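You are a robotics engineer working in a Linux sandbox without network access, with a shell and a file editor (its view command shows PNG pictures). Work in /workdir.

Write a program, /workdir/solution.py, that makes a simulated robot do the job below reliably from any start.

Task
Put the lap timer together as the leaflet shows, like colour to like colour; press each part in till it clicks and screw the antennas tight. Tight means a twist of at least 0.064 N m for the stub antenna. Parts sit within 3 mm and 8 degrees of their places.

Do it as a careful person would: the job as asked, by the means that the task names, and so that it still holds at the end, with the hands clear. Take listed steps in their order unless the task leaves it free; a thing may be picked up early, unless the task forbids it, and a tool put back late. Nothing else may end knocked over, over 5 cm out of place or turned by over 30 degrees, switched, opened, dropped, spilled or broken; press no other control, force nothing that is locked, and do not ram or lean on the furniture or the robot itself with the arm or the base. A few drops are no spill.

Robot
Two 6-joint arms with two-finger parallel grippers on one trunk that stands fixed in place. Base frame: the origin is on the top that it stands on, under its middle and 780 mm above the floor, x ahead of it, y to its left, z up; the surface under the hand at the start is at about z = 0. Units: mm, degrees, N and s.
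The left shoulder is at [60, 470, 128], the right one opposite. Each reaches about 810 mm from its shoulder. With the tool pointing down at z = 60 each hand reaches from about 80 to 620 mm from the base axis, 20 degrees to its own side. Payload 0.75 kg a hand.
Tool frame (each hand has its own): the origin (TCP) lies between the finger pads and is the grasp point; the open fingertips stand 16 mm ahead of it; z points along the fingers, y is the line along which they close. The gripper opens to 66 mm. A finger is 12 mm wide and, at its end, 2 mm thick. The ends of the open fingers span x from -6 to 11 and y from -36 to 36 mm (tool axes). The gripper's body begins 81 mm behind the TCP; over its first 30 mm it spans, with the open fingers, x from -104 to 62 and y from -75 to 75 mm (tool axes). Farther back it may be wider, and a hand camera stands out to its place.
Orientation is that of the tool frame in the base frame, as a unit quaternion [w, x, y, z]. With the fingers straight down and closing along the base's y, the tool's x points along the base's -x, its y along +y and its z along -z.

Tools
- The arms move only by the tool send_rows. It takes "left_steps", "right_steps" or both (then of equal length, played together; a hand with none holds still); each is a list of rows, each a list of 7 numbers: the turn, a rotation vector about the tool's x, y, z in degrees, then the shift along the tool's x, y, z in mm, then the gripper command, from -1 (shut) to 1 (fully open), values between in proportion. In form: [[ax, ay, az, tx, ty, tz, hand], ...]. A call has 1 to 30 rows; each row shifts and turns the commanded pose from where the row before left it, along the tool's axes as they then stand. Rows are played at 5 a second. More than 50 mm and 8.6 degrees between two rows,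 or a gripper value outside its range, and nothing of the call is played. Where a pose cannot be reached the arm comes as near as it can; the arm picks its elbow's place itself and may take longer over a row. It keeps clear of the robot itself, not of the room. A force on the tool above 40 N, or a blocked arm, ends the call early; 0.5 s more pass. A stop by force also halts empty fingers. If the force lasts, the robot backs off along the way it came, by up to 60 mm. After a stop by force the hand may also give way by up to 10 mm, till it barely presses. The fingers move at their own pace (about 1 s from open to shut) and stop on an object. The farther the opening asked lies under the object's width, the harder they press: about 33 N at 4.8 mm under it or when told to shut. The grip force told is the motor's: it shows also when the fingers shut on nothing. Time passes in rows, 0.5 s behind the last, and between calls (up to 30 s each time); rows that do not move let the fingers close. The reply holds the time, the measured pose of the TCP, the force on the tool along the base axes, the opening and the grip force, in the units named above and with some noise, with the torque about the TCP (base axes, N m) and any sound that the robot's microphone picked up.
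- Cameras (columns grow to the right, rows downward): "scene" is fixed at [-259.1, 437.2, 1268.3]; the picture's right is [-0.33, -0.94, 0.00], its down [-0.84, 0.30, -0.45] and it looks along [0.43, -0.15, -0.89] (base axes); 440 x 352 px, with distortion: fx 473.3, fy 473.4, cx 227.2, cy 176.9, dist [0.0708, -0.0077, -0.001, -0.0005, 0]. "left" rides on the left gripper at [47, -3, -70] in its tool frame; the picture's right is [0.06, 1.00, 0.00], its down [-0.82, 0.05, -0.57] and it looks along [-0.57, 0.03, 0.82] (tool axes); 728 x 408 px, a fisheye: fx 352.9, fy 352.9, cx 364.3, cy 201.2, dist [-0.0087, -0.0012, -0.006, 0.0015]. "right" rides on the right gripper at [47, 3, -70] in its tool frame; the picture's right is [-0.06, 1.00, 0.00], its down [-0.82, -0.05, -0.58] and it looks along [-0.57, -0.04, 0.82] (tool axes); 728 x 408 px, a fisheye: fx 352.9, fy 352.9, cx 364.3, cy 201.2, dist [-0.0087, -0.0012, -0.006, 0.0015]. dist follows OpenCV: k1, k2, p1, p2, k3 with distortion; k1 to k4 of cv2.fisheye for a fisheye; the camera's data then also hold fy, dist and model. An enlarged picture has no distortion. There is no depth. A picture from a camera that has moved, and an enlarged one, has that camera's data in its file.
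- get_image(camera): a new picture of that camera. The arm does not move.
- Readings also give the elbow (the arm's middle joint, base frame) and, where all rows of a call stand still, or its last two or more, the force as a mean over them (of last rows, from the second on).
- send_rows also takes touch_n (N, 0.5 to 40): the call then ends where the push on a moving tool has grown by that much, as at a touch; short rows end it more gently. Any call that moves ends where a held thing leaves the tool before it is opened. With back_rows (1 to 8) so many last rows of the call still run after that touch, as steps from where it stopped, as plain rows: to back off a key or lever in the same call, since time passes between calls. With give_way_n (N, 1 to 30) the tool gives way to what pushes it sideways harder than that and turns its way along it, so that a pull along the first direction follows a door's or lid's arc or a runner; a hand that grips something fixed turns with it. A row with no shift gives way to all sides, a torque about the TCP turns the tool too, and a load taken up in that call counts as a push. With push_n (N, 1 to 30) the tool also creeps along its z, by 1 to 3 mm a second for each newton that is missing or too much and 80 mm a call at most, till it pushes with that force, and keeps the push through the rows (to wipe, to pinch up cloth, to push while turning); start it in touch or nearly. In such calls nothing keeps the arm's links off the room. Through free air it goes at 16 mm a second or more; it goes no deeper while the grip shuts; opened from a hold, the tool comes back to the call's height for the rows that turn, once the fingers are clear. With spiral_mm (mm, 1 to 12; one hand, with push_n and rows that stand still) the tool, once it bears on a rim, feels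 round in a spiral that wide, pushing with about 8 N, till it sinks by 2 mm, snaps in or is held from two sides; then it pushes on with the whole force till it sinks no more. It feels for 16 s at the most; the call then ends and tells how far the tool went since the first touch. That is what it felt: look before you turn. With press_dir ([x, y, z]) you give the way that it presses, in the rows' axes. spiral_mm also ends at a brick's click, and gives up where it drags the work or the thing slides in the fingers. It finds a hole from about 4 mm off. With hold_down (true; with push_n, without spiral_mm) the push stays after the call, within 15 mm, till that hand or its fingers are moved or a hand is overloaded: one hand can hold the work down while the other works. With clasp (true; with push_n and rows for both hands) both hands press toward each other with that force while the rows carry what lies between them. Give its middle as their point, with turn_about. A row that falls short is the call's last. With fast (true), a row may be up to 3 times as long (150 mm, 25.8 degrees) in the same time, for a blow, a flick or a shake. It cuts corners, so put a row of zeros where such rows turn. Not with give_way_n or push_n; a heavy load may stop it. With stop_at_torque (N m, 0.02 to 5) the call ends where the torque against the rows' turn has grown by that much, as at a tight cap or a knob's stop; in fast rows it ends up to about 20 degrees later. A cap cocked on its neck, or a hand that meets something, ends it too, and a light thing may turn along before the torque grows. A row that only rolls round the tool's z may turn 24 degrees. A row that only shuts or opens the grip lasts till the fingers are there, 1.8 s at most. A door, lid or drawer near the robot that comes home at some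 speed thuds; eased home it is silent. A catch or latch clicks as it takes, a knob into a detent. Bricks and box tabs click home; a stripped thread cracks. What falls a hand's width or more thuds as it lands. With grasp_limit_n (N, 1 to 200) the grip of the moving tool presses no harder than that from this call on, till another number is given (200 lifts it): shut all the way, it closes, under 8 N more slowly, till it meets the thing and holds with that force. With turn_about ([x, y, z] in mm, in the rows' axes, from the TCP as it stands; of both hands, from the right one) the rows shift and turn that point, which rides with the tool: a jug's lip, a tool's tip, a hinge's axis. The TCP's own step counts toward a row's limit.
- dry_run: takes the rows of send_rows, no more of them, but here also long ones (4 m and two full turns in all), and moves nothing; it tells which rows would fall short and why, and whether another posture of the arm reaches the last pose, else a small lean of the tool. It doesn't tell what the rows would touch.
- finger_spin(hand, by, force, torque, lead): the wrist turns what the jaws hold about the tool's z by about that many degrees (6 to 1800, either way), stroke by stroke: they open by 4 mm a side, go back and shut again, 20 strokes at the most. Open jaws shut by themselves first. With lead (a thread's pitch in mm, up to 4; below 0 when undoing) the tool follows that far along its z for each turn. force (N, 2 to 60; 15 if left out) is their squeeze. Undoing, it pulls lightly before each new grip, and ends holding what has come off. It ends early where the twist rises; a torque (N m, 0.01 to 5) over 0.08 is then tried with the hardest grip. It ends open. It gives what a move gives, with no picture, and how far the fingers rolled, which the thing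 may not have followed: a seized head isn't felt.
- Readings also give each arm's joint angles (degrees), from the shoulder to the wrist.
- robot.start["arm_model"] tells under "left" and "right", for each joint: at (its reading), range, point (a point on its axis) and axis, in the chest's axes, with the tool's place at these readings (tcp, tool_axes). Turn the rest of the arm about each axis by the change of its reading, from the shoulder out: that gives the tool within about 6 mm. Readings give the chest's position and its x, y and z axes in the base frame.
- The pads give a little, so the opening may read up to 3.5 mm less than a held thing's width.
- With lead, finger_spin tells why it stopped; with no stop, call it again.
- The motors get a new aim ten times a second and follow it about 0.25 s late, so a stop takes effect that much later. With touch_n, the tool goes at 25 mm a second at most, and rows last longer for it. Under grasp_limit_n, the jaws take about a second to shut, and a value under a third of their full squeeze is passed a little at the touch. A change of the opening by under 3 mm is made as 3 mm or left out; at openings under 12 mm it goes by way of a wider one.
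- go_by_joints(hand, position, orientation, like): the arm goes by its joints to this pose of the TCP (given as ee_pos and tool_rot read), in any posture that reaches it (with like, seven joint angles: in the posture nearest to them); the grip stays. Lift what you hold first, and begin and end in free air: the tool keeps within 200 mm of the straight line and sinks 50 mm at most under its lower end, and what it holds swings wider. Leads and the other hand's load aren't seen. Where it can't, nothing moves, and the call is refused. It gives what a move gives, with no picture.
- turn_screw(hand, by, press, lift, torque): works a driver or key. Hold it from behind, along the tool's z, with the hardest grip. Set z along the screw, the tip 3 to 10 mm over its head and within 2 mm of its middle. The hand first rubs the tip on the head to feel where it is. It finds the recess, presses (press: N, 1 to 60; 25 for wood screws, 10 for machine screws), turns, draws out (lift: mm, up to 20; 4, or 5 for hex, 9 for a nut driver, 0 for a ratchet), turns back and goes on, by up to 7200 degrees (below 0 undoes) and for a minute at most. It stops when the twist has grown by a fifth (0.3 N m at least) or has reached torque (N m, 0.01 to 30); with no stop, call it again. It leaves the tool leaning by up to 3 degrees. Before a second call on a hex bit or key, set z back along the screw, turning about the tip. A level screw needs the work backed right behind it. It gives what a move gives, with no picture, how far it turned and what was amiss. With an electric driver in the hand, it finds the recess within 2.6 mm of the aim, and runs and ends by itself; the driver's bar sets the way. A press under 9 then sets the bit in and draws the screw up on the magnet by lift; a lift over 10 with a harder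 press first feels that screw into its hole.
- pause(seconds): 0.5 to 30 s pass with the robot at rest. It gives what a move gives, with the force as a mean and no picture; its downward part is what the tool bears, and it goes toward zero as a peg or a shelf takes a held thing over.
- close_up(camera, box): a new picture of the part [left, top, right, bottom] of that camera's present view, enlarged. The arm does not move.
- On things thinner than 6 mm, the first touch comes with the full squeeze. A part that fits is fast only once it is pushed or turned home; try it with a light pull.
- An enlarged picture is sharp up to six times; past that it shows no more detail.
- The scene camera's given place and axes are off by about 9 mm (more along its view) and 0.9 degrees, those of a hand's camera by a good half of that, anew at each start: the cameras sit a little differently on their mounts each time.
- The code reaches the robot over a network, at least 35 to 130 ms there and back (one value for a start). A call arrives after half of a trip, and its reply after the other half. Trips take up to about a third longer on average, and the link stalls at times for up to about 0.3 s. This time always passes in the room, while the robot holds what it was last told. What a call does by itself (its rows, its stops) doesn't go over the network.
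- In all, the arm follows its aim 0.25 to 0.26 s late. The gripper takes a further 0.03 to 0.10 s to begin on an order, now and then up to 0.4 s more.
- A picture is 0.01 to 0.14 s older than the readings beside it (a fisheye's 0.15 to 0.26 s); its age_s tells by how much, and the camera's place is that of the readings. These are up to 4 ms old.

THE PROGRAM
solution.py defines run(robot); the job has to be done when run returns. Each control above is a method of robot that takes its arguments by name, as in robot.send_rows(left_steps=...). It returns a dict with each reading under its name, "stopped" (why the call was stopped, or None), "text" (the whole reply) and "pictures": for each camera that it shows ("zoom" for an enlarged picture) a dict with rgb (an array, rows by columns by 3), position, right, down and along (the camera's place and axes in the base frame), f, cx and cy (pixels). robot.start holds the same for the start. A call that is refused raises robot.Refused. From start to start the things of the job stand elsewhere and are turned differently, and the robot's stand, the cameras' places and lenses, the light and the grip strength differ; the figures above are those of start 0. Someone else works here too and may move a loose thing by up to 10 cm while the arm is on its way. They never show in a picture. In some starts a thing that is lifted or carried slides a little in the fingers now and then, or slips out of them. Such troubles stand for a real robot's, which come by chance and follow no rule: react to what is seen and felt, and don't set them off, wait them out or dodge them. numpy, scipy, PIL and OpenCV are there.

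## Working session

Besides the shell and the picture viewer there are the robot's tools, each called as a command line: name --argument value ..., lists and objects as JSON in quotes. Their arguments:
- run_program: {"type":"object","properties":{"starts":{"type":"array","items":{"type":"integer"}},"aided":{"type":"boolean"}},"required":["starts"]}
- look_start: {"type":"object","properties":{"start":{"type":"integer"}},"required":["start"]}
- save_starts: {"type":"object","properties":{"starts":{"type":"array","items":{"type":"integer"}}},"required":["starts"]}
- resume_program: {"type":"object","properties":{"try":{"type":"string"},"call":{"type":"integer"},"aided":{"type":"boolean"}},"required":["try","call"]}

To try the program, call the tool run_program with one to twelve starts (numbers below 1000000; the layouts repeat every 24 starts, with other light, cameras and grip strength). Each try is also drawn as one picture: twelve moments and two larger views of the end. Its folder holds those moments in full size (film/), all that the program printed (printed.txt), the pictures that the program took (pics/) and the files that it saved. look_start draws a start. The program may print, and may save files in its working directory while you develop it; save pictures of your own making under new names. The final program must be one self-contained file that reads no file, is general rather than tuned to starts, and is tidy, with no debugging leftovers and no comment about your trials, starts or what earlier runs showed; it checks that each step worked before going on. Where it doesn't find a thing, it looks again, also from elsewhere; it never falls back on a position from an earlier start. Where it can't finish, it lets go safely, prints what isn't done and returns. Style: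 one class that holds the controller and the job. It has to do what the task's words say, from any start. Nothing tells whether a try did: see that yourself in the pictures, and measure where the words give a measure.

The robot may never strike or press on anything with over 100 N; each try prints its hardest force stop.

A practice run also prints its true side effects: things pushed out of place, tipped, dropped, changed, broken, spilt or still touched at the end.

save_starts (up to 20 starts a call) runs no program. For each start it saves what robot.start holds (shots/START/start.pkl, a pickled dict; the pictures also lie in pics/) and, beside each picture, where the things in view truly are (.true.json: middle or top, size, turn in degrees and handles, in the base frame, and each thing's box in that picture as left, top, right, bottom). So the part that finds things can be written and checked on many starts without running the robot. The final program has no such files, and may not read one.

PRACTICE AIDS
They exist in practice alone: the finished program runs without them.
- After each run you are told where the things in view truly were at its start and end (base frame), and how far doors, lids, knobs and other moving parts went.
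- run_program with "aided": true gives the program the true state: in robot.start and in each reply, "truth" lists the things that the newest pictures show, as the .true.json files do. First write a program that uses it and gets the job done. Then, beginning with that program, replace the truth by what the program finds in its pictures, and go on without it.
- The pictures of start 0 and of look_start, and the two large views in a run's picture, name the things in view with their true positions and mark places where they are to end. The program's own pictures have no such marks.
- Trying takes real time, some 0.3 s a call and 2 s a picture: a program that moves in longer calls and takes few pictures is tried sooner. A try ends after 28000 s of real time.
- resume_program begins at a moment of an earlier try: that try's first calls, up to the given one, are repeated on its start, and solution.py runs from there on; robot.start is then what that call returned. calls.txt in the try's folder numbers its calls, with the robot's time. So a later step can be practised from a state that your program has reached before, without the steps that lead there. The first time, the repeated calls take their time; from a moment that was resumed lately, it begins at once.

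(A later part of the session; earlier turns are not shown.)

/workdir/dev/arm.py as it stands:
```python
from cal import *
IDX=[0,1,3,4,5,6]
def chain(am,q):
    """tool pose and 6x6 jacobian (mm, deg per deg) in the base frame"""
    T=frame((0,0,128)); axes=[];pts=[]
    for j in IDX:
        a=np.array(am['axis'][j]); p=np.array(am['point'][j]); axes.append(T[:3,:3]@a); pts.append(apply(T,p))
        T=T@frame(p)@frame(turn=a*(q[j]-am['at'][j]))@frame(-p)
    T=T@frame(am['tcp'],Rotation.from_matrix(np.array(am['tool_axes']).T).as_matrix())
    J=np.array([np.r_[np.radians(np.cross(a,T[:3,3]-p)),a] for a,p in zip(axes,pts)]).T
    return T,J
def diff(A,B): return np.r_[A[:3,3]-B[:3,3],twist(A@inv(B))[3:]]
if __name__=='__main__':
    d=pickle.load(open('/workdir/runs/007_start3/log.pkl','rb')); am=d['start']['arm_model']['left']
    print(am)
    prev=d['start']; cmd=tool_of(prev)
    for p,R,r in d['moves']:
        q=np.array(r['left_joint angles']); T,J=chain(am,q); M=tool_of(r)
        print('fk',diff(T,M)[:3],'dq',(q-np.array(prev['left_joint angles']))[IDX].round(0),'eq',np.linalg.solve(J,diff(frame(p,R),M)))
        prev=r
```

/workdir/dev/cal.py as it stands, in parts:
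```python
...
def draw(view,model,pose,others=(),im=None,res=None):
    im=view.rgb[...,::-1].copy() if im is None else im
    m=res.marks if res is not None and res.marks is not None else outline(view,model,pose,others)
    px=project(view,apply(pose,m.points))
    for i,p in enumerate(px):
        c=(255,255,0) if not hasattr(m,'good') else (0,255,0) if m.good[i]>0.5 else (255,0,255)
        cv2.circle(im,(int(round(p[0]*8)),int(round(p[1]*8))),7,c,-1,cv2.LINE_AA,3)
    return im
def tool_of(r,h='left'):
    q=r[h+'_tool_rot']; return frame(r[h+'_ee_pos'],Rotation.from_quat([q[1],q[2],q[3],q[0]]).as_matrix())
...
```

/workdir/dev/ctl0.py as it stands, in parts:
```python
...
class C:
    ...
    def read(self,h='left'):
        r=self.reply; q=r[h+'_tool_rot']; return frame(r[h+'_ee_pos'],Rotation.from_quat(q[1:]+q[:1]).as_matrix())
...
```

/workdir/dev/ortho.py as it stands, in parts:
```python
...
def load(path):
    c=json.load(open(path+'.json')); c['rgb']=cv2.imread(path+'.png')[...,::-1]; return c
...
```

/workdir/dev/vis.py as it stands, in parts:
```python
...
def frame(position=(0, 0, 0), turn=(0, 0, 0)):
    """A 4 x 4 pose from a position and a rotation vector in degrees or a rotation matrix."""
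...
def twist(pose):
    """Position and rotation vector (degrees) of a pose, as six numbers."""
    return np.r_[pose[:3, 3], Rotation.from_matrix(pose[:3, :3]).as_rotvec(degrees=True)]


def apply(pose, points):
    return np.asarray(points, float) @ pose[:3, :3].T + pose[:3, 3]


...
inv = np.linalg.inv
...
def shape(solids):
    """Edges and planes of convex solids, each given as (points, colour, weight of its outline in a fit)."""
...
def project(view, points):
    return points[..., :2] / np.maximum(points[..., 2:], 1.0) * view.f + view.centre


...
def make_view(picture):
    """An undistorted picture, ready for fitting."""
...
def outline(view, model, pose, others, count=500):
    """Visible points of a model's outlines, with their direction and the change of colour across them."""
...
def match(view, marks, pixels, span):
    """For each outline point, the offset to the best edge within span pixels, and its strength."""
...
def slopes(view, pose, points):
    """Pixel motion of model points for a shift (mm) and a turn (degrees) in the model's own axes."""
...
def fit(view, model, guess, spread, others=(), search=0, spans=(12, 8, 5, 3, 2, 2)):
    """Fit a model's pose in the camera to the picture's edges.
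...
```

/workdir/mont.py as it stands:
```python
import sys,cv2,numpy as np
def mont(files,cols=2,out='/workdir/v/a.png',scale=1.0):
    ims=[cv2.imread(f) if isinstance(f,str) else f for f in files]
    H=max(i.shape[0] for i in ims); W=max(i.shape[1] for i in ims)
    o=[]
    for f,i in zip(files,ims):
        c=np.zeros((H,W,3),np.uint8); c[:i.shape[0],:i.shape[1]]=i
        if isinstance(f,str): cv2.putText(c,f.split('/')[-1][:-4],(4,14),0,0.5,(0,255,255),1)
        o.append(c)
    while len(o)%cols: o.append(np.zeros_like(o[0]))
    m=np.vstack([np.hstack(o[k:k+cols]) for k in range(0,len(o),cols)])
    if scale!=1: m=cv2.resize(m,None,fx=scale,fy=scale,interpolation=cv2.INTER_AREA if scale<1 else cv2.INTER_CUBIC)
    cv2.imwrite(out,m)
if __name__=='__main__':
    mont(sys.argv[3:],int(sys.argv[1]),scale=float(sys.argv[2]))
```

run_program --starts '[21]'

```text
start 21: the program ran to its end; ended at 91 s after 110 calls; force stops 0; side effects: none; picture: runs/010_start21/film.png
truly, at the start (base frame, mm): red receiver card middle [208.0, 49.0, 24.0], turned -87.0 degrees; yellow receiver card middle [203.0, 141.0, 24.0], turned -87.0 degrees; green receiver card middle [211.0, 3.0, 24.0], turned -87.0 degrees; blue receiver card middle [206.0, 95.0, 24.0], turned -87.0 degrees; processor card middle [250.0, 116.0, 24.0], turned -87.0 degrees; round beeper middle [154.0, 234.0, 11.0], turned 70.0 degrees; purple cell middle [442.0, 24.0, 9.0], turned -99.0 degrees; purple cell middle [156.0, 94.0, 9.0], turned -91.0 degrees; timer hood middle [298.0, 543.0, 32.0], turned -76.0 degrees; stub antenna middle [363.0, 149.0, 39.0], turned -87.0 degrees; stub antenna middle [365.0, 103.0, 39.0], turned -87.0 degrees; stub antenna middle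 [368.0, 58.0, 39.0], turned -87.0 degrees; stub antenna middle [370.0, 12.0, 39.0], turned -87.0 degrees; timer parts rack middle [285.0, 76.0, 10.0], turned -87.0 degrees; flight battery middle [367.0, -250.0, 19.0], turned -90.0 degrees; anticlockwise spare propeller middle [482.0, -191.0, 4.0], turned -90.0 degrees
truly, at the end (base frame, mm): red receiver card middle [208.0, 49.0, 24.0], turned -87.0 degrees; yellow receiver card middle [203.0, 141.0, 24.0], turned -87.0 degrees; green receiver card middle [211.0, 3.0, 24.0], turned -87.0 degrees; blue receiver card middle [206.0, 95.0, 24.0], turned -87.0 degrees; processor card middle [250.0, 116.0, 24.0], turned -87.0 degrees; round beeper middle [154.0, 234.0, 11.0], turned 70.0 degrees; purple cell middle [442.0, 24.0, 9.0], turned -99.0 degrees; purple cell middle [156.0, 94.0, 9.0], turned -91.0 degrees; timer hood middle [298.0, 543.0, 32.0], turned -76.0 degrees; stub antenna middle [363.0, 149.0, 39.0], turned -87.0 degrees; stub antenna middle [365.0, 103.0, 39.0], turned -87.0 degrees; stub antenna middle [368.0, 58.0, 39.0], turned -87.0 degrees; stub antenna middle [370.0, 12.0, 39.0], turned -87.0 degrees; timer base middle [297.0, 290.0, 18.0], turned -90.0 degrees; timer parts rack middle [285.0, 76.0, 10.0], turned -87.0 degrees; flight battery middle [367.0, -250.0, 19.0], turned -90.0 degrees
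9  0. ] got [ 0.01  0.19  0.27  0.32  0.48 -0.04] [36.9, -3.5, 0.0, 124.4, 0.3, 60.0, 36.8] 72.5
j4 cmd [-0.   -0.   -0.   -0.    1.05  0.  ] got [ 0.02  0.2   0.26  0.29  0.64 -0.01] [36.8, -3.5, 0.0, 124.4, 0.3, 60.2, 36.8] 73.3
j4 cmd [-0.  -0.  -0.  -0.   0.9  0. ] got [ 0.02  0.2   0.26  0.29  0.64 -0.01] [36.8, -3.5, 0.0, 124.4, 0.3, 60.2, 36.8] 74.0
j4 cmd [-0.   -0.   -0.   -0.    0.75  0.  ] got [ 0.02  0.2   0.26  0.29  0.64 -0.01] [36.8, -3.5, 0.0, 124.4, 0.3, 60.2, 36.8] 74.8
j4 cmd [-0.  -0.  -0.  -0.   0.6  0. ] got [ 0.01  0.19  0.27  0.29  0.64 -0.03] [36.8, -3.5, 0.0, 124.4, 0.3, 60.2, 36.7] 75.6
j4 cmd [-0.   -0.   -0.   -0.    0.45  0.  ] got [ 0.01  0.19  0.27  0.29  0.64 -0.03] [36.8, -3.5, 0.0, 124.4, 0.3, 60.2, 36.7] 76.4
j4 cmd [-0.  -0.  -0.  -0.   0.3  0. ] got [-0.    0.2   0.25  0.29  0.64 -0.04] [36.8, -3.5, 0.0, 124.4, 0.3, 60.2, 36.7] 77.2
j4 cmd [-0.   -0.   -0.   -0.    0.15  0.  ] got [0.03 0.14 0.33 0.19 0.13 0.05] [36.8, -3.5, 0.0, 124.4, 0.3, 59.7, 36.7] 77.9
j4 cmd [-0. -0. -0. -0. -0.  0.] got [0.03 0.14 0.33 0.19 0.13 0.05] [36.8, -3.5, 0.0, 124.4, 0.3, 59.7, 36.7] 78.7
j4 cmd [-0.   -0.   -0.   -0.   -0.15  0.  ] got [0.02 0.15 0.31 0.19 0.13 0.04] [36.8, -3.5, 0.0, 124.4, 0.3, 59.7, 36.7] 79.4
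j4 cmd [-0.  -0.  -0.  -0.  -0.3  0. ] got [0.02 0.17 0.29 0.19 0.14 0.04] [36.8, -3.5, 0.0, 124.4, 0.3, 59.7, 36.7] 80.2
j4 cmd [-0.   -0.   -0.   -0.   -0.45  0.  ] got [-0.07  0.23  0.24  0.27 -0.36 -0.2 ] [36.8, -3.5, 0.0, 124.4, 0.3, 59.2, 36.7] 81.0
j4 cmd [-0.  -0.  -0.  -0.  -0.3  0. ] got [-0.08  0.25  0.22  0.27 -0.36 -0.22] [36.8, -3.5, 0.0, 124.4, 0.2, 59.2, 36.7] 81.7
j4 cmd [-0.   -0.   -0.   -0.   -0.15  0.  ] got [-0.07  0.26  0.21  0.24 -0.19 -0.19] [36.8, -3.5, 0.0, 124.4, 0.3, 59.3, 36.7] 82.5
j4 cmd [-0. -0. -0. -0. -0.  0.] got [-0.08  0.25  0.22  0.24 -0.2  -0.2 ] [36.8, -3.5, 0.0, 124.4, 0.2, 59.3, 36.7] 83.2
p cmd [-0. -0. -0. -0. -0.  0.] got [-0.07  0.23  0.24  0.24 -0.2  -0.19] [36.8, -3.5, 0.0, 124.4, 0.2, 59.4, 36.7] 84.8
p cmd [-0. -0. -0. -0. -0.  0.] got [-0.07  0.22  0.23  0.24 -0.18 -0.19] [36.8, -3.4, 0.0, 124.4, 0.2, 59.4, 36.7] 86.3
p cmd [-0. -0. -0. -0. -0.  0.] got [-0.07  0.22  0.23  0.24 -0.18 -0.19] [36.8, -3.4, 0.0, 124.4, 0.2, 59.4, 36.7] 87.9
p cmd [-0. -0. -0. -0. -0.  0.] got [-0.07  0.22  0.23  0.24 -0.18 -0.19] [36.8, -3.4, 0.0, 124.4, 0.2, 59.4, 36.7] 89.4
p cmd [-0. -0. -0. -0. -0.  0.] got [-0.07  0.22  0.23  0.24 -0.18 -0.19] [36.8, -3.4, 0.0, 124.4, 0.2, 59.4, 36.7] 91.0
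```

```bash
cd /workdir && python3 - <<'E'
import re,numpy as np
L=open('runs/010_start21/printed.txt').read().strip().split('\n')
rows=[]
for l in L:
    m=re.findall(r'\[([^\]]*)\]',l); rows.append((l.split()[0],np.array(m[0].split(),float),np.array(m[2].split(','),float)[[0,1,3,4,5,6]]))
q0=rows[0][2]
for j in range(5):
    R=[r for r in rows if r[0]=='j%d'%j]
    print('joint',j,'cmd ',' '.join('%5.2f'%r[1][j] for r in R))
    for k in range(6):
        v=[r[2][k]-q0[k] for r in R]
        if k==j or np.ptp(v)>0.15: print('      q%d    '%k,' '.join('%5.1f'%x for x in v))
E
```

```text
joint 0 cmd   0.15  0.30  0.45  0.60  0.75  0.90  1.05  0.90  0.75  0.60  0.45  0.30  0.15 -0.00 -0.15 -0.30 -0.45 -0.30 -0.15 -0.00
      q0       0.0   0.2   0.4   0.6   0.8   0.8   1.0   1.0   1.0   1.0   0.8   0.8   0.6   0.5   0.3   0.1  -0.1  -0.1  -0.1  -0.1
      q5       0.0   0.1   0.1   0.1   0.2   0.1   0.1   0.1   0.1   0.2   0.2   0.2   0.2   0.2   0.2   0.1   0.1   0.2   0.2   0.2
joint 1 cmd   0.15  0.30  0.45  0.60  0.75  0.90  1.05  0.90  0.75  0.60  0.45  0.30  0.15 -0.00 -0.15 -0.30 -0.45 -0.30 -0.15 -0.00
      q1       0.1   0.2   0.2   0.5   0.5   0.6   0.9   0.9   1.0   1.0   1.0   1.0   1.0   1.0   0.9   0.8   0.3   0.3   0.3   0.3
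      q2       0.0   0.1   0.1   0.1   0.1   0.1   0.1   0.1   0.1   0.1   0.1   0.1   0.2   0.2   0.2   0.2   0.2   0.2   0.2   0.2
      q4       0.1   0.0   0.0  -0.1  -0.1  -0.1  -0.1  -0.1   0.0   0.0   0.0   0.0  -0.1  -0.1  -0.1   0.1   0.1   0.0   0.0   0.0
joint 2 cmd   0.15  0.30  0.45  0.60  0.75  0.90  1.05  0.90  0.75  0.60  0.45  0.30  0.15 -0.00 -0.15 -0.30 -0.45 -0.30 -0.15 -0.00
      q2       0.2   0.2   0.3   0.5   0.6   0.8   0.8   0.8   0.8   0.8   0.8   0.7   0.6   0.5   0.5   0.2   0.0   0.0   0.0   0.1
      q4       0.0   0.0   0.0   0.0   0.0   0.0   0.0   0.0   0.0  -0.2  -0.2  -0.1   0.0   0.0   0.0   0.0   0.0   0.1   0.1   0.0
joint 3 cmd   0.15  0.30  0.45  0.60  0.75  0.90  1.05  0.90  0.75  0.60  0.45  0.30  0.15 -0.00 -0.15 -0.30 -0.45 -0.30 -0.15 -0.00
      q3       0.0   0.4   0.4   0.4   0.4   0.8   0.8   0.8   0.8   0.8   0.8   0.3   0.3   0.3   0.3  -0.1  -0.2  -0.2  -0.2  -0.2
      q4      -0.1  -0.1  -0.1  -0.1  -0.1   0.1   0.1   0.1   0.1   0.1   0.1   0.1   0.1   0.1   0.1   0.1   0.0   0.0   0.0   0.0
      q5       0.2  -0.1  -0.1  -0.1   0.0   0.1   0.1   0.1   0.1   0.1   0.1   0.1   0.2   0.0   0.0   0.3   0.3   0.3   0.3   0.3
joint 4 cmd   0.15  0.30  0.45  0.60  0.75  0.90  1.05  0.90  0.75  0.60  0.45  0.30  0.15 -0.00 -0.15 -0.30 -0.45 -0.30 -0.15 -0.00
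      q3      -0.2   0.3   0.3   0.3   0.3   0.3   0.3   0.3   0.3   0.3   0.3   0.3   0.3   0.3   0.3   0.3   0.3   0.2   0.3   0.2
      q4       0.0   0.2   0.3   0.4   0.4   0.5   0.7   0.7   0.7   0.7   0.7   0.7   0.2   0.2   0.2   0.2  -0.3  -0.3  -0.2  -0.2
      q5       0.4   0.0   0.0   0.0   0.0   0.0   0.0   0.0   0.0  -0.1  -0.1  -0.1  -0.1  -0.1  -0.1  -0.1  -0.1  -0.1  -0.1  -0.1
```

```bash
cd /workdir && python3 - <<'E'
import cv2,numpy as np
from mont import mont
g=lambda n:(255*(cv2.imread('runs/009_start21/%s.png'%n)/255.)**0.55).astype(np.uint8)
s=cv2.resize(g('s0'),None,fx=1.6,fy=1.6,interpolation=cv2.INTER_CUBIC)
mont([g('f50'),g('f20'),g('g35'),s],2,scale=0.95)
E
```

```text
(no output)
```

View /workdir/v/a.png

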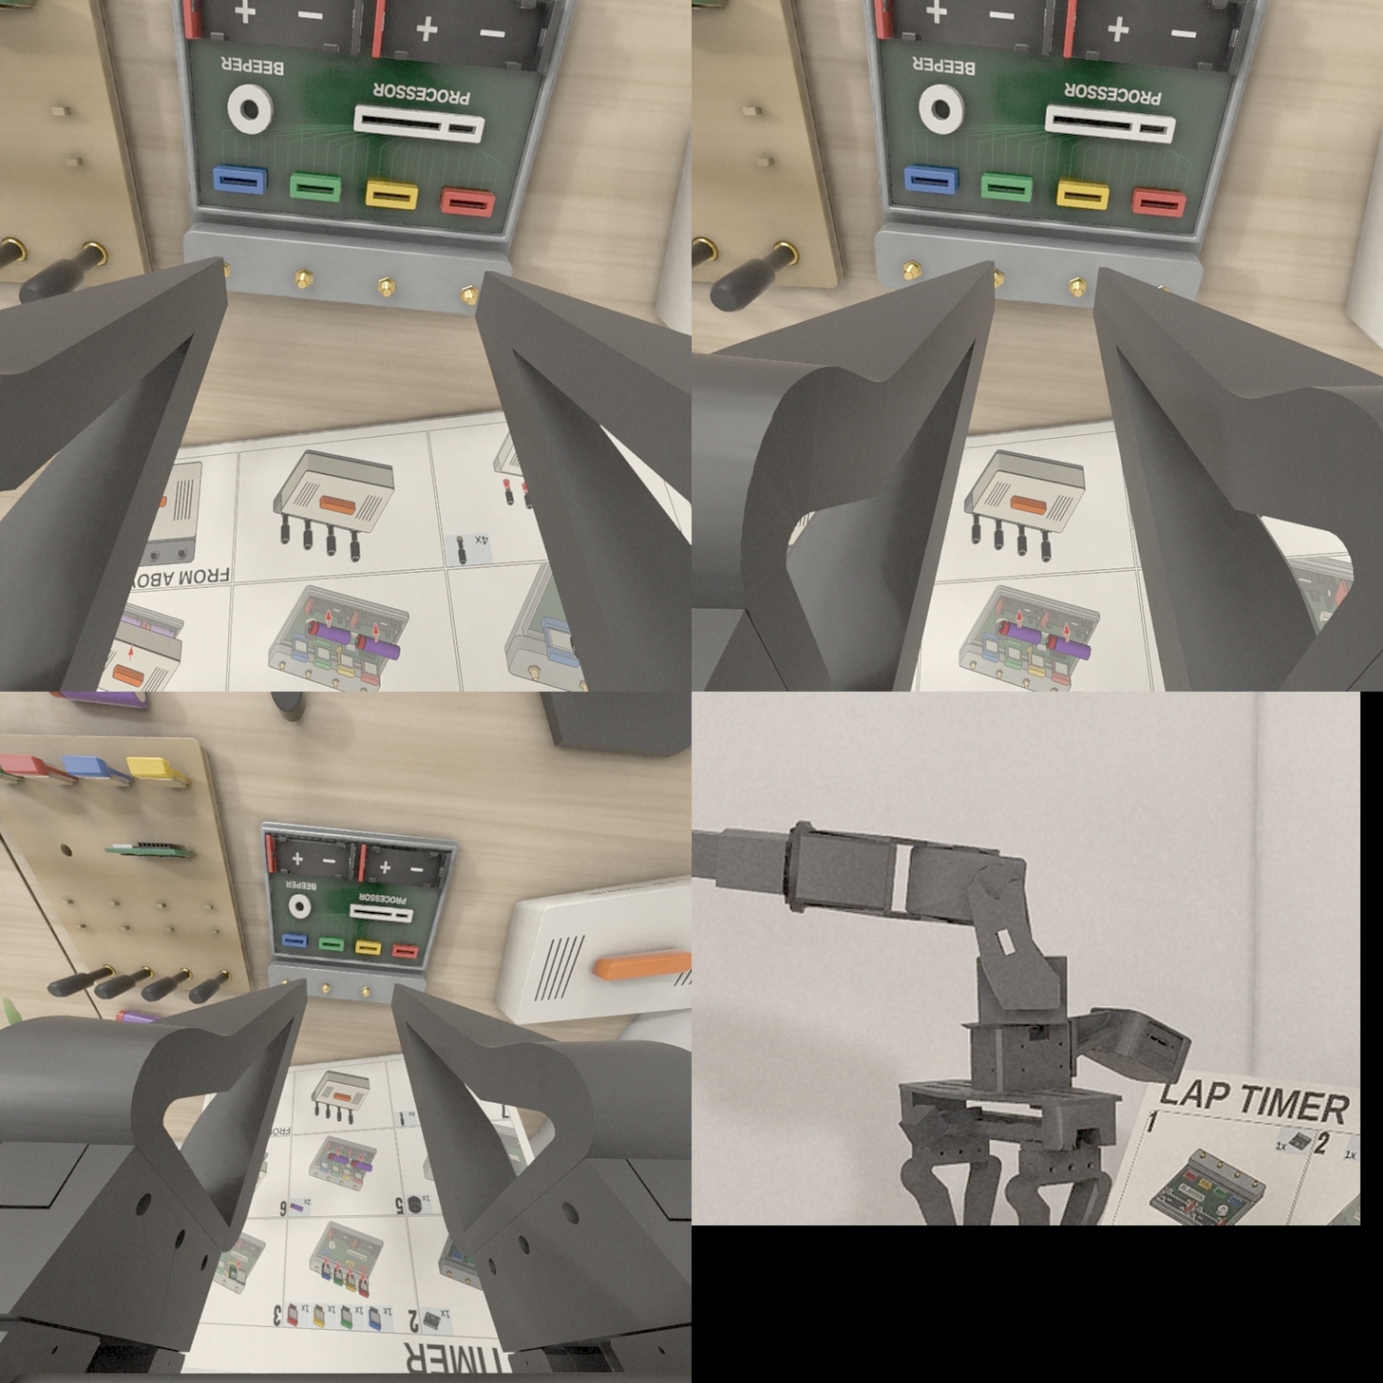

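```bash
cd /workdir/dev && cat > cal_fing.py <<'E'
from arm import *
from mont import mont
from scipy.optimize import least_squares
FD=dict(xa=5,xb=-6,t=2,xc=20,xd=-8,yi=0,yo=16,ye=16,xe=20)
def fingers(d,w):
    d=SimpleNamespace(**d); S=[]
    for s in(-1,1):
        S.append((np.array([(x,s*(w/2+y),z) for x,y,z in [(d.xa,0,16),(d.xb,0,16),(d.xa,d.t,16),(d.xb,d.t,16),(d.xc,d.yi,-20),(d.xd,d.yi,-20),(d.xc,d.yo,-20),(d.xd,d.yo,-20)]]),'black',1))
    return S
if __name__=='__main__':
    D3,P=pickle.load(open('base_cal2.pkl','rb'))
    L=[l for l in pickle.load(open('/workdir/runs/007_start3/log.pkl','rb'))['log'] if l[0][0]=='b']
    d=pickle.load(open('/workdir/runs/007_start3/log.pkl','rb')); am=d['start']['arm_model']['left']
    V=[make_view(l[1]) for l in L]
    def res(x):
        r=[]
        for v,p,l in zip(V,P,L):
            T=tool_of(l[3]); q=np.array(l[3]['left_joint angles']); _,J=chain(am,q); e=J@x[:6]
            Tt=frame(T[:3,3]+e[:3]+x[12:15],frame(turn=e[3:])[:3,:3]@T[:3,:3])
            C=Tt@frame(x[6:9],x[9:12])@inv(T)@v.told
            r.append(diff(C,frame((297,290,0))@inv(p))*[1,1,1,3,3,3])
        return np.r_[np.ravel(r),x*0.05]
    s=least_squares(res,np.zeros(15)); print(s.x); print(res(s.x)[:72].reshape(-1,6)/[1,1,1,3,3,3])
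    nominal=inv(tool_of(L[0][3]))@V[0].told; print(nominal)
    # finger dims from start 21
    L21=[l for l in pickle.load(open('/workdir/runs/009_start21/log.pkl','rb'))['log'] if l[0][0]=='f'][:5]
    free=['xa','t','xc','xd','yo']
    for name,LL in (('s21',L21),('s3',[l for l in d['log'] if l[0] in('b0','b1','h1','r8','r7','e0')])):
        dims=dict(FD); pose=inv(nominal); VV=[make_view(l[1]) for l in LL]
        pose=fit(VV[0],shape(fingers(dims,LL[0][3]['left_width'])),pose,[4,4,4,.4,.4,.4],search=40).pose
        for span in (25,15,10,6,4,3,2,2):
            K=len(free); H=np.zeros((K+6,K+6)); g=np.zeros(K+6); sc=[]
            for v,l in zip(VV,LL):
                w=l[3]['left_width']; M=shape(fingers(dims,w))
                dV=np.array([(np.vstack([s[0] for s in fingers({**dims,k:dims[k]+.01},w)])-M.points)/.01 for k in free])
                m=outline(v,M,pose,[]); px=project(v,apply(pose,m.points)); off,st=match(v,m,px,span); st=st*(m.points[:,2]>-15)
                rows=np.einsum('ni,nij->nj',m.out,slopes(v,pose,m.points)); e=M.ends[m.edge]
                J=np.c_[np.einsum('ni,kni->nk',rows[:,:3],dV[:,e[:,0]]*(1-m.part)+dV[:,e[:,1]]*m.part),rows]
                ww=st/(1+(off/(.3*span))**2); H+=J.T@(J*ww[:,None]); g+=J.T@(ww*off); sc.append(np.sum(st*(abs(off)<1))/np.sum(m.points[:,2]>-15))
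            ps=np.array([4,4,4,.3,.3,.3]); H[K:,K:]+=np.diag(1/ps**2); g[K:]-=twist(nominal@pose)/ps**2; H[:K,:K]+=np.eye(K)*0.02
            x=np.linalg.solve(H,g); pose=pose@frame(x[K:K+3],x[K+3:])
            for j,k in enumerate(free): dims[k]+=x[j]
        print(name,{k:round(float(v),2) for k,v in dims.items()},np.array(sc),'mount err in tool',twist(inv(pose)@inv(nominal)), np.sqrt(np.diag(inv(H))))
        if name=='s21': mont([draw(VV[k],shape(fingers(dims,LL[k][3]['left_width'])),pose)[230:600] for k in (1,3)],2)
E
python3 cal_fing.py
```

```text
[-0.14 -0.01  0.21  0.32 -1.21  0.59 -1.97  0.42  4.61  0.07 -0.12 -0.24 -3.93  0.24  0.82]
[[-0.2   0.39 -0.5  -0.05 -0.17  0.02]
 [ 0.3  -0.09  0.3   0.01  0.08 -0.02]
 [ 0.11  0.02  0.25  0.02  0.1  -0.07]
 [ 0.21  0.26  0.01 -0.01  0.08 -0.02]
 [ 0.34 -0.2   0.17 -0.05  0.09 -0.04]
 [ 0.08 -0.41  0.19  0.11 -0.   -0.02]
 [-0.07  0.07 -0.16 -0.08  0.07  0.09]
 [-0.06  0.   -0.18  0.03  0.   -0.02]
 [ 0.22  0.15  0.2  -0.12  0.06  0.18]
 [-0.28 -0.37  0.05  0.04  0.05 -0.02]
 [-0.11  0.18 -0.13 -0.03 -0.08 -0.08]
 [-0.54 -0.   -0.22 -0.04 -0.19 -0.05]]
[[  0.06  -0.82  -0.57  45.97]
 [  1.     0.05   0.03  -3.11]
 [  0.    -0.58   0.82 -69.33]
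 [  0.     0.     0.     1.  ]]
s21 {'xa': 5.15, 'xb': -6.0, 't': -14.61, 'xc': 12.39, 'xd': -10.52, 'yi': 0.0, 'yo': 16.88, 'ye': 16.0, 'xe': 20.0} [0.27 0.36 0.36 0.51 0.54] mount err in tool [-2.99 -0.59 -5.84 -0.48  0.01  0.28] [0.66 0.15 0.73 0.88 0.6  0.72 0.05 0.66 0.14 0.3  0.05]
s3 {'xa': 3.37, 'xb': -6.0, 't': -9.16, 'xc': 22.08, 'xd': -12.87, 'yi': 0.0, 'yo': -39.18, 'ye': 16.0, 'xe': 20.0} [nan nan nan nan nan nan] mount err in tool [-0.  0.  0. -0. -0. -0.] [7.07 7.07 7.07 7.07 7.07 4.   4.   4.   0.3  0.3  0.3 ]/workdir/dev/cal_fing.py:39: RuntimeWarning: invalid value encountered in scalar divide
  ww=st/(1+(off/(.3*span))**2); H+=J.T@(J*ww[:,None]); g+=J.T@(ww*off); sc.append(np.sum(st*(abs(off)<1))/np.sum(m.points[:,2]>-15))
```

View /workdir/v/a.png

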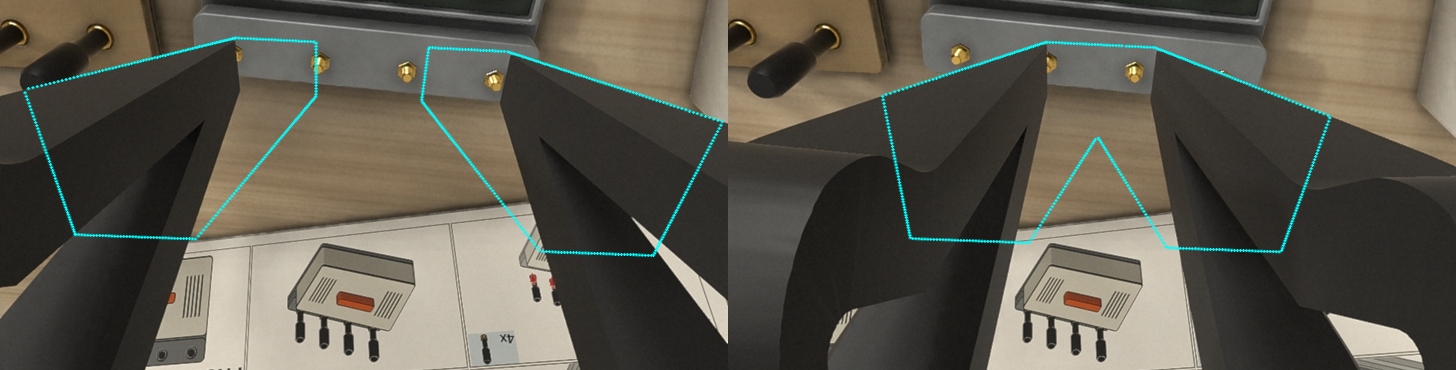

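```bash
cd /workdir/dev && python3 - <<'E'
from cal import *
from mont import mont
L=[l for l in pickle.load(open('/workdir/runs/009_start21/log.pkl','rb'))['log'] if l[0][0]=='f']
ims=[]
for l in (L[0],L[2],L[4],L[5]):
    im=(255*(l[1]['rgb'][255:375,:,::-1]/255.)**0.5).astype(np.uint8)
    ims.append(im)
a=np.vstack(ims)[:,120:620]
a=cv2.resize(a,None,fx=3,fy=3,interpolation=cv2.INTER_CUBIC)
cv2.imwrite('/workdir/v/a.png',a[:, :]); print(L[0][1]['f'],L[0][1]['cx'],L[0][1]['cy'])
E
```

```text
525.6 364.6 390.9
```

View /workdir/v/a.png

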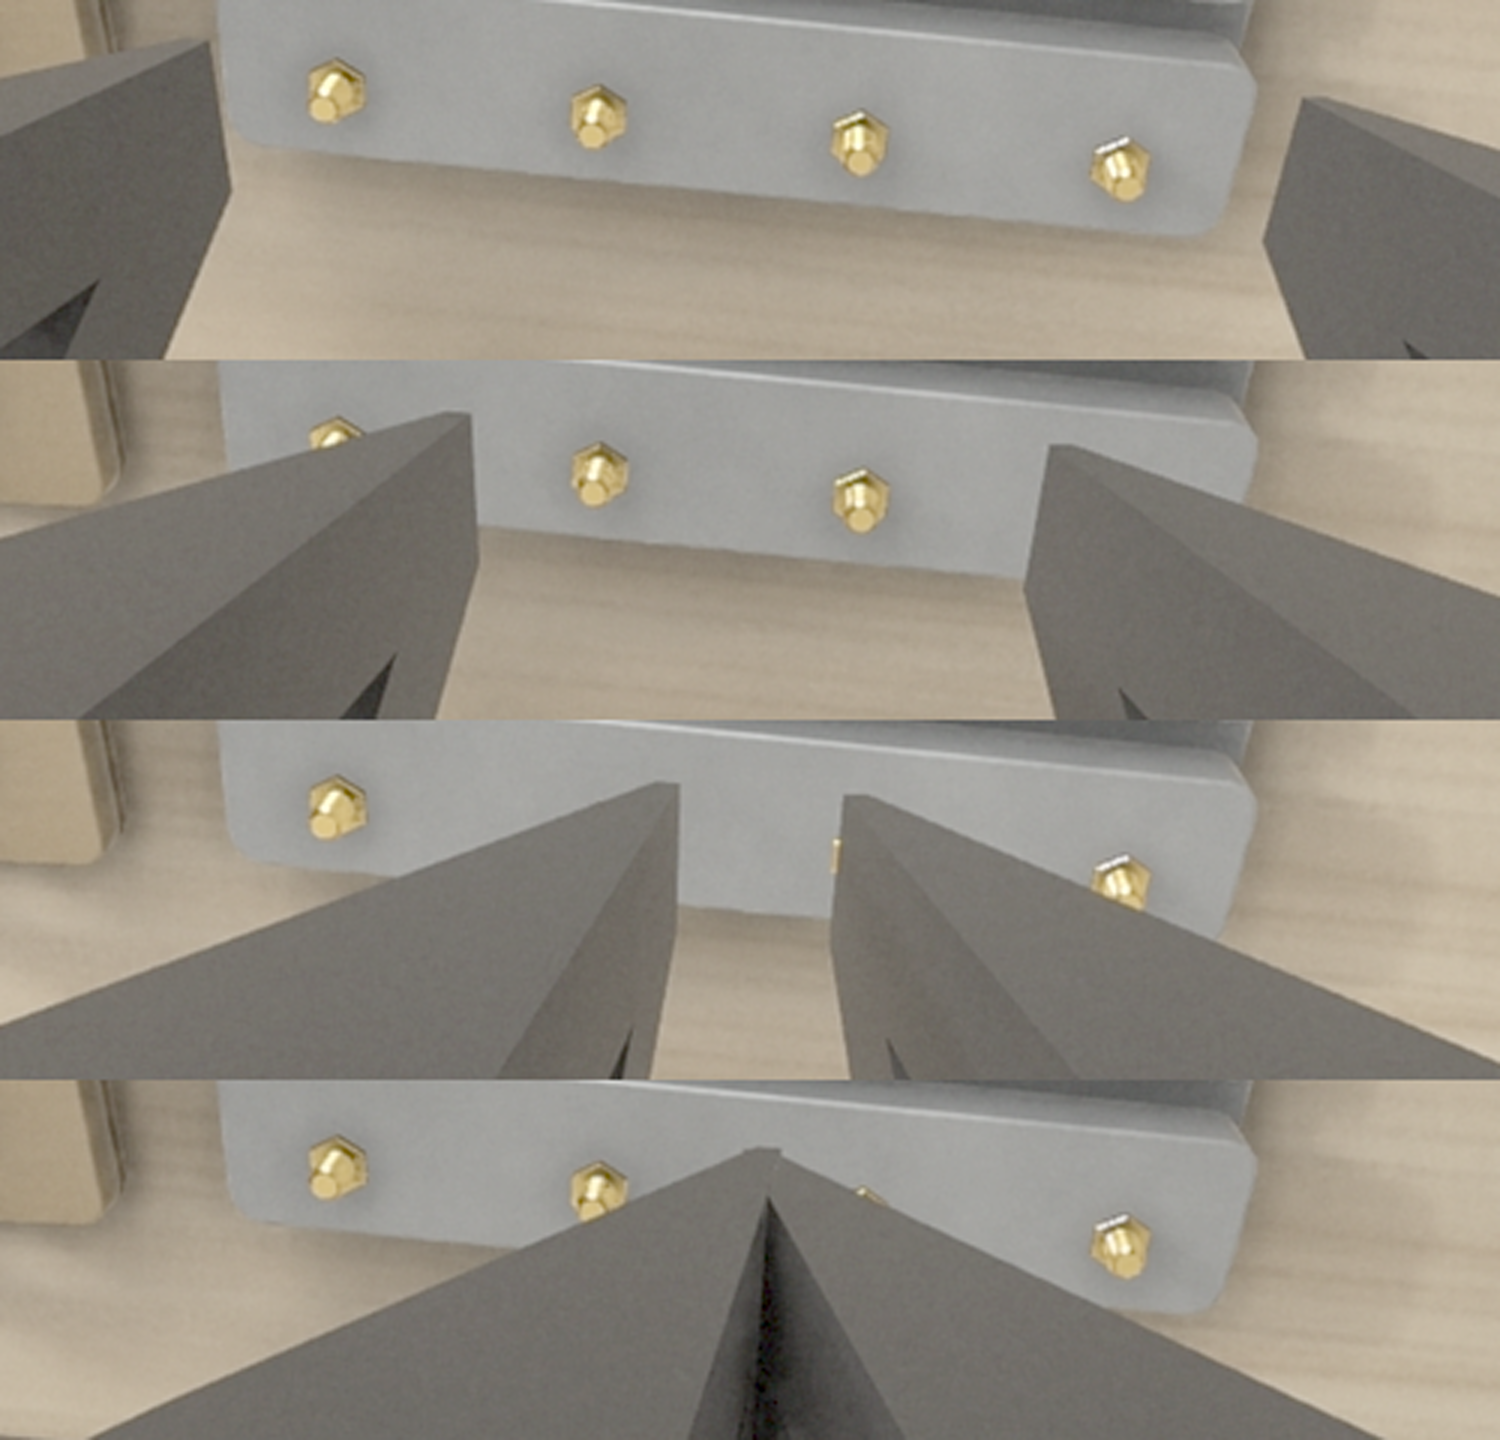

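```bash
cd /workdir/dev && cat > cal_fing.py <<'E'
from arm import *
from mont import mont
FD=dict(xa=4.5,xb=-6,t=1.3,y0=-0.1,xc=14,xd=-8,yi=1.2,yo=17)
def fingers(d,w):
    d=SimpleNamespace(**d); S=[]
    for s in(-1,1):
        S.append((np.array([(x,s*(w/2+y),z) for x,y,z in [(d.xa,d.y0,16),(d.xb,d.y0,16),(d.xa,d.t,16),(d.xb,d.t,16),(d.xc,d.yi,-20),(d.xd,d.yi,-20),(d.xc,d.yo,-20),(d.xd,d.yo,-20)]]),'black',1))
    return S
if __name__=='__main__':
    d=pickle.load(open('/workdir/runs/007_start3/log.pkl','rb'))
    L21=[l for l in pickle.load(open('/workdir/runs/009_start21/log.pkl','rb'))['log'] if l[0][0]=='f'][:5]
    dims=dict(FD)
    for name,LL,free in (('s21',L21,['xa','t','y0','yi','xc','yo']),('s3',[l for l in d['log'] if l[0] in('b0','b1','h1','r8','r7','e0')],['t'])):
        VV=[make_view(l[1]) for l in LL]; nominal=inv(tool_of(LL[0][3]))@VV[0].told; print(nominal[:3,3])
        pose=fit(VV[0],shape(fingers(dims,LL[0][3]['left_width'])),inv(nominal),[4,4,4,.4,.4,.4],search=40).pose
        for span in (15,10,6,4,3,2,2):
            K=len(free); H=np.zeros((K+6,K+6)); g=np.zeros(K+6); sc=[]
            for v,l in zip(VV,LL):
                w=l[3]['left_width']; M=shape(fingers(dims,w))
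                dV=np.array([(np.vstack([s[0] for s in fingers({**dims,k:dims[k]+.01},w)])-M.points)/.01 for k in free])
                m=outline(v,M,pose,[]); px=project(v,apply(pose,m.points)); off,st=match(v,m,px,span); st=st*(m.points[:,2]>-15)
                rows=np.einsum('ni,nij->nj',m.out,slopes(v,pose,m.points)); e=M.ends[m.edge]
                J=np.c_[np.einsum('ni,kni->nk',rows[:,:3],dV[:,e[:,0]]*(1-m.part)+dV[:,e[:,1]]*m.part),rows]
                ww=st/(1+(off/(.3*span))**2); H+=J.T@(J*ww[:,None]); g+=J.T@(ww*off); sc.append(np.sum(st*(abs(off)<1))/np.sum(m.points[:,2]>-15))
            ps=np.array([4,4,4,.3,.3,.3]); H[K:,K:]+=np.diag(1/ps**2); g[K:]-=twist(nominal@pose)/ps**2; H[:K,:K]+=np.eye(K)*0.5
            x=np.linalg.solve(H,g); pose=pose@frame(x[K:K+3],x[K+3:])
            for j,k in enumerate(free): dims[k]+=x[j]
        print(name,{k:round(float(v),2) for k,v in dims.items()},np.array(sc),'mount err in tool',twist(inv(pose)@inv(nominal)), np.sqrt(np.diag(inv(H))))
        if name=='s21': mont([draw(VV[k],shape(fingers(dims,LL[k][3]['left_width'])),pose)[230:600] for k in (1,3)],2)
E
python3 cal_fing.py; python3 - <<'E'
from cal import *
for s in range(8):
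    d=pickle.load(open(f'/workdir/shots/{s}/start.pkl','rb')); p=d['pictures']['left']
    print(s,twist(inv(tool_of(d))@make_view(p).told),p['f'],p['cx'],p['cy'],p['rgb'].shape, d['pictures']['scene']['f'])
E
```

```text
[ 48.02  -2.77 -70.23]
s21 {'xa': 5.61, 'xb': -6.0, 't': 1.67, 'y0': 0.3, 'xc': 14.01, 'xd': -8.0, 'yi': 1.44, 'yo': 16.38} [0.55 0.68 0.81 0.8  0.65] mount err in tool [-4.13 -1.14 -4.55 -0.08 -0.78  0.37] [0.1  0.13 0.04 0.07 0.19 0.29 0.1  0.02 0.14 0.06 0.28 0.04]
[ 45.97  -3.11 -69.33]
s3 {'xa': 5.61, 'xb': -6.0, 't': 2.4, 'y0': 0.3, 'xc': 14.01, 'xd': -8.0, 'yi': 1.44, 'yo': 16.38} [0.39 0.45 0.48 0.55 0.45 0.52] mount err in tool [-2.2   1.23  1.58 -0.29 -1.06 -0.2 ] [0.11 0.03 0.05 0.07 0.12 0.06 0.06]
0 [ 47.93  -3.77 -69.95 -28.24 -26.49  83.68] 352.9 364.3 201.2 (408, 728, 3) 473.3
1 [ 47.96  -2.33 -70.14 -27.96 -26.48  83.59] 352.9 364.3 201.2 (408, 728, 3) 449.4
2 [ 47.23  -2.13 -69.96 -28.09 -26.48  83.66] 352.9 364.3 201.2 (408, 728, 3) 397.8
3 [ 46.31  -3.09 -69.96 -28.01 -26.4   83.61] 352.9 364.3 201.2 (408, 728, 3) 473.3
4 [ 48.48  -1.97 -69.84 -28.14 -26.51  83.64] 352.9 364.3 201.2 (408, 728, 3) 473.3
5 [ 47.1   -1.93 -69.75 -28.01 -26.35  83.77] 352.9 364.3 201.2 (408, 728, 3) 426.8
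6 [ 48.29  -2.46 -70.14 -28.06 -26.51  83.64] 352.9 364.3 201.2 (408, 728, 3) 332.2
7 [ 47.64  -3.75 -70.04 -28.04 -26.44  83.53] 352.9 364.3 201.2 (408, 728, 3) 392.5
```

```bash
cd /workdir/dev && cat > cal_fing2.py <<'E'
from cal_fing import *
def joint(sets,dims,free,rs=0.3):
    dims=dict(dims); K=len(free); S=len(sets); poses=[]; noms=[]; VV=[]
    for LL in sets:
        V=[make_view(l[1]) for l in LL]; VV.append(V); nom=inv(tool_of(LL[0][3]))@V[0].told; noms.append(nom)
        poses.append(fit(V[0],shape(fingers(dims,LL[0][3]['left_width'])),inv(nom),[4,4,4,.4,.4,.4],search=40).pose)
    for it,span in enumerate((15,10,8,6,6,4,4,3,3,2,2,2)):
        N=K+6*S; H=np.zeros((N,N)); g=np.zeros(N); sc=[]; out=[]
        for i,LL in enumerate(sets):
            pose=poses[i]; sl=slice(K+6*i,K+6*i+6)
            for v,l in zip(VV[i],LL):
                w=l[3]['left_width']; M=shape(fingers(dims,w))
                dV=np.array([(np.vstack([s[0] for s in fingers({**dims,k:dims[k]+.01},w)])-M.points)/.01 for k in free])
                m=outline(v,M,pose,[]); px=project(v,apply(pose,m.points)); off,st=match(v,m,px,span); st=st*(m.points[:,2]>-15)
                rows=np.einsum('ni,nij->nj',m.out,slopes(v,pose,m.points)); e=M.ends[m.edge]
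                J=np.zeros((len(off),N)); J[:,:K]=np.einsum('ni,kni->nk',rows[:,:3],dV[:,e[:,0]]*(1-m.part)+dV[:,e[:,1]]*m.part); J[:,sl]=rows
                ww=st/(1+(off/(.3*span))**2)/4; H+=J.T@(J*ww[:,None]); g+=J.T@(ww*off); sc.append(np.sum(st*(abs(off)<1))/np.sum(m.points[:,2]>-15))
                o=[]
                for ed in np.unique(m.edge):
                    k=(m.edge==ed)&(st>0.5)
                    if k.sum()>2: o.append('%s:%.1f/%.1f'%(M.ends[ed],np.median(off[k][:len(off[k])//2]),np.median(off[k][len(off[k])//2:])))
                out.append((w,' '.join(o)))
            ps=np.array([4,4,4,rs,rs,rs]); H[sl,sl]+=np.diag(1/ps**2); g[sl]-=twist(noms[i]@pose)/ps**2
        H[:K,:K]+=np.eye(K)*0.2
        x=np.linalg.solve(H,g)
        for i in range(S): poses[i]=poses[i]@frame(x[K+6*i:K+6*i+3],x[K+6*i+3:K+6*i+6])
        for j,k in enumerate(free): dims[k]+=x[j]
    print({k:round(float(v),2) for k,v in dims.items()},np.array(sc))
    for p,n in zip(poses,noms): print('mount err',twist(inv(p)@inv(n)))
    return dims,out
if __name__=='__main__':
    d=pickle.load(open('/workdir/runs/007_start3/log.pkl','rb'))
    L21=[l for l in pickle.load(open('/workdir/runs/009_start21/log.pkl','rb'))['log'] if l[0][0]=='f'][:5]
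    L3=[l for l in d['log'] if l[0] in('b0','b1','h1','r8','r7','e0')]
    L7=pickle.load(open('/workdir/runs/008_start7/log.pkl','rb'))['log'][:2]
    dims,out=joint([L21,L3,L7],FD,['xa','t','y0','yi','xc','yo','xd'])
    for o in out[:7]: print(o)
E
python3 cal_fing2.py
```

```text
{'xa': 4.01, 'xb': -6.0, 't': 1.6, 'y0': -0.12, 'xc': 11.13, 'xd': -19.02, 'yi': 3.53, 'yo': 17.82} [0.86 0.94 0.98 0.99 0.98 0.95 0.76 0.86 0.95 0.78 0.9  0.34 0.36]
mount err [-6.66 -1.21 -2.95 -0.28  0.32  0.29]
mount err [-5.03  0.8   4.   -0.2  -0.16 -0.37]
mount err [-0.38 -1.4  -7.33  0.26 -0.19 -0.41]
(66.0, '[1 5]:0.3/0.2 [0 1]:0.2/0.2 [6 2]:0.0/-0.2 [0 2]:0.7/0.1 [ 9 13]:-0.1/-0.0 [8 9]:0.2/0.3 [14 10]:-0.1/0.1 [ 8 10]:0.2/-0.2')
(49.9, '[1 5]:-0.1/-0.1 [0 1]:-0.1/-0.4 [6 2]:0.2/0.1 [0 2]:0.3/0.0 [ 9 13]:-0.3/-0.2 [8 9]:0.1/0.0 [14 10]:-0.1/0.1 [ 8 10]:-0.1/-0.0')
(35.0, '[1 5]:0.1/0.1 [0 1]:0.1/-0.2 [6 2]:0.2/0.0 [0 2]:0.3/0.1 [ 9 13]:-0.1/0.0 [8 9]:0.2/0.2 [14 10]:-0.3/-0.1 [ 8 10]:0.0/-0.0')
(19.9, '[1 5]:-0.2/-0.2 [0 1]:-0.2/-0.8 [6 2]:0.3/0.2 [0 2]:0.5/0.4 [ 9 13]:-0.4/-0.2 [8 9]:-0.1/-0.0 [14 10]:-0.3/-0.1 [ 8 10]:-0.2/-0.3')
(10.1, '[1 5]:0.3/0.2 [0 1]:0.2/-0.1 [6 2]:0.2/0.1 [0 2]:0.6/0.5 [ 9 13]:0.2/0.2 [8 9]:0.3/0.3 [14 10]:-0.6/-0.4 [ 8 10]:-0.1/-0.3')
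(66.0, '[1 5]:0.2/0.2 [0 1]:0.1/-0.3 [6 2]:0.1/-0.1 [0 2]:0.4/-0.3 [ 9 13]:-0.0/-0.1 [8 9]:-0.1/0.0 [14 10]:-0.2/-0.1 [ 8 10]:0.2/-0.2')
(66.0, '[1 5]:-0.0/-0.1 [0 1]:1.3/0.9 [6 2]:0.1/0.0 [ 9 13]:0.0/-0.0 [14 10]:-0.0/0.0')
```

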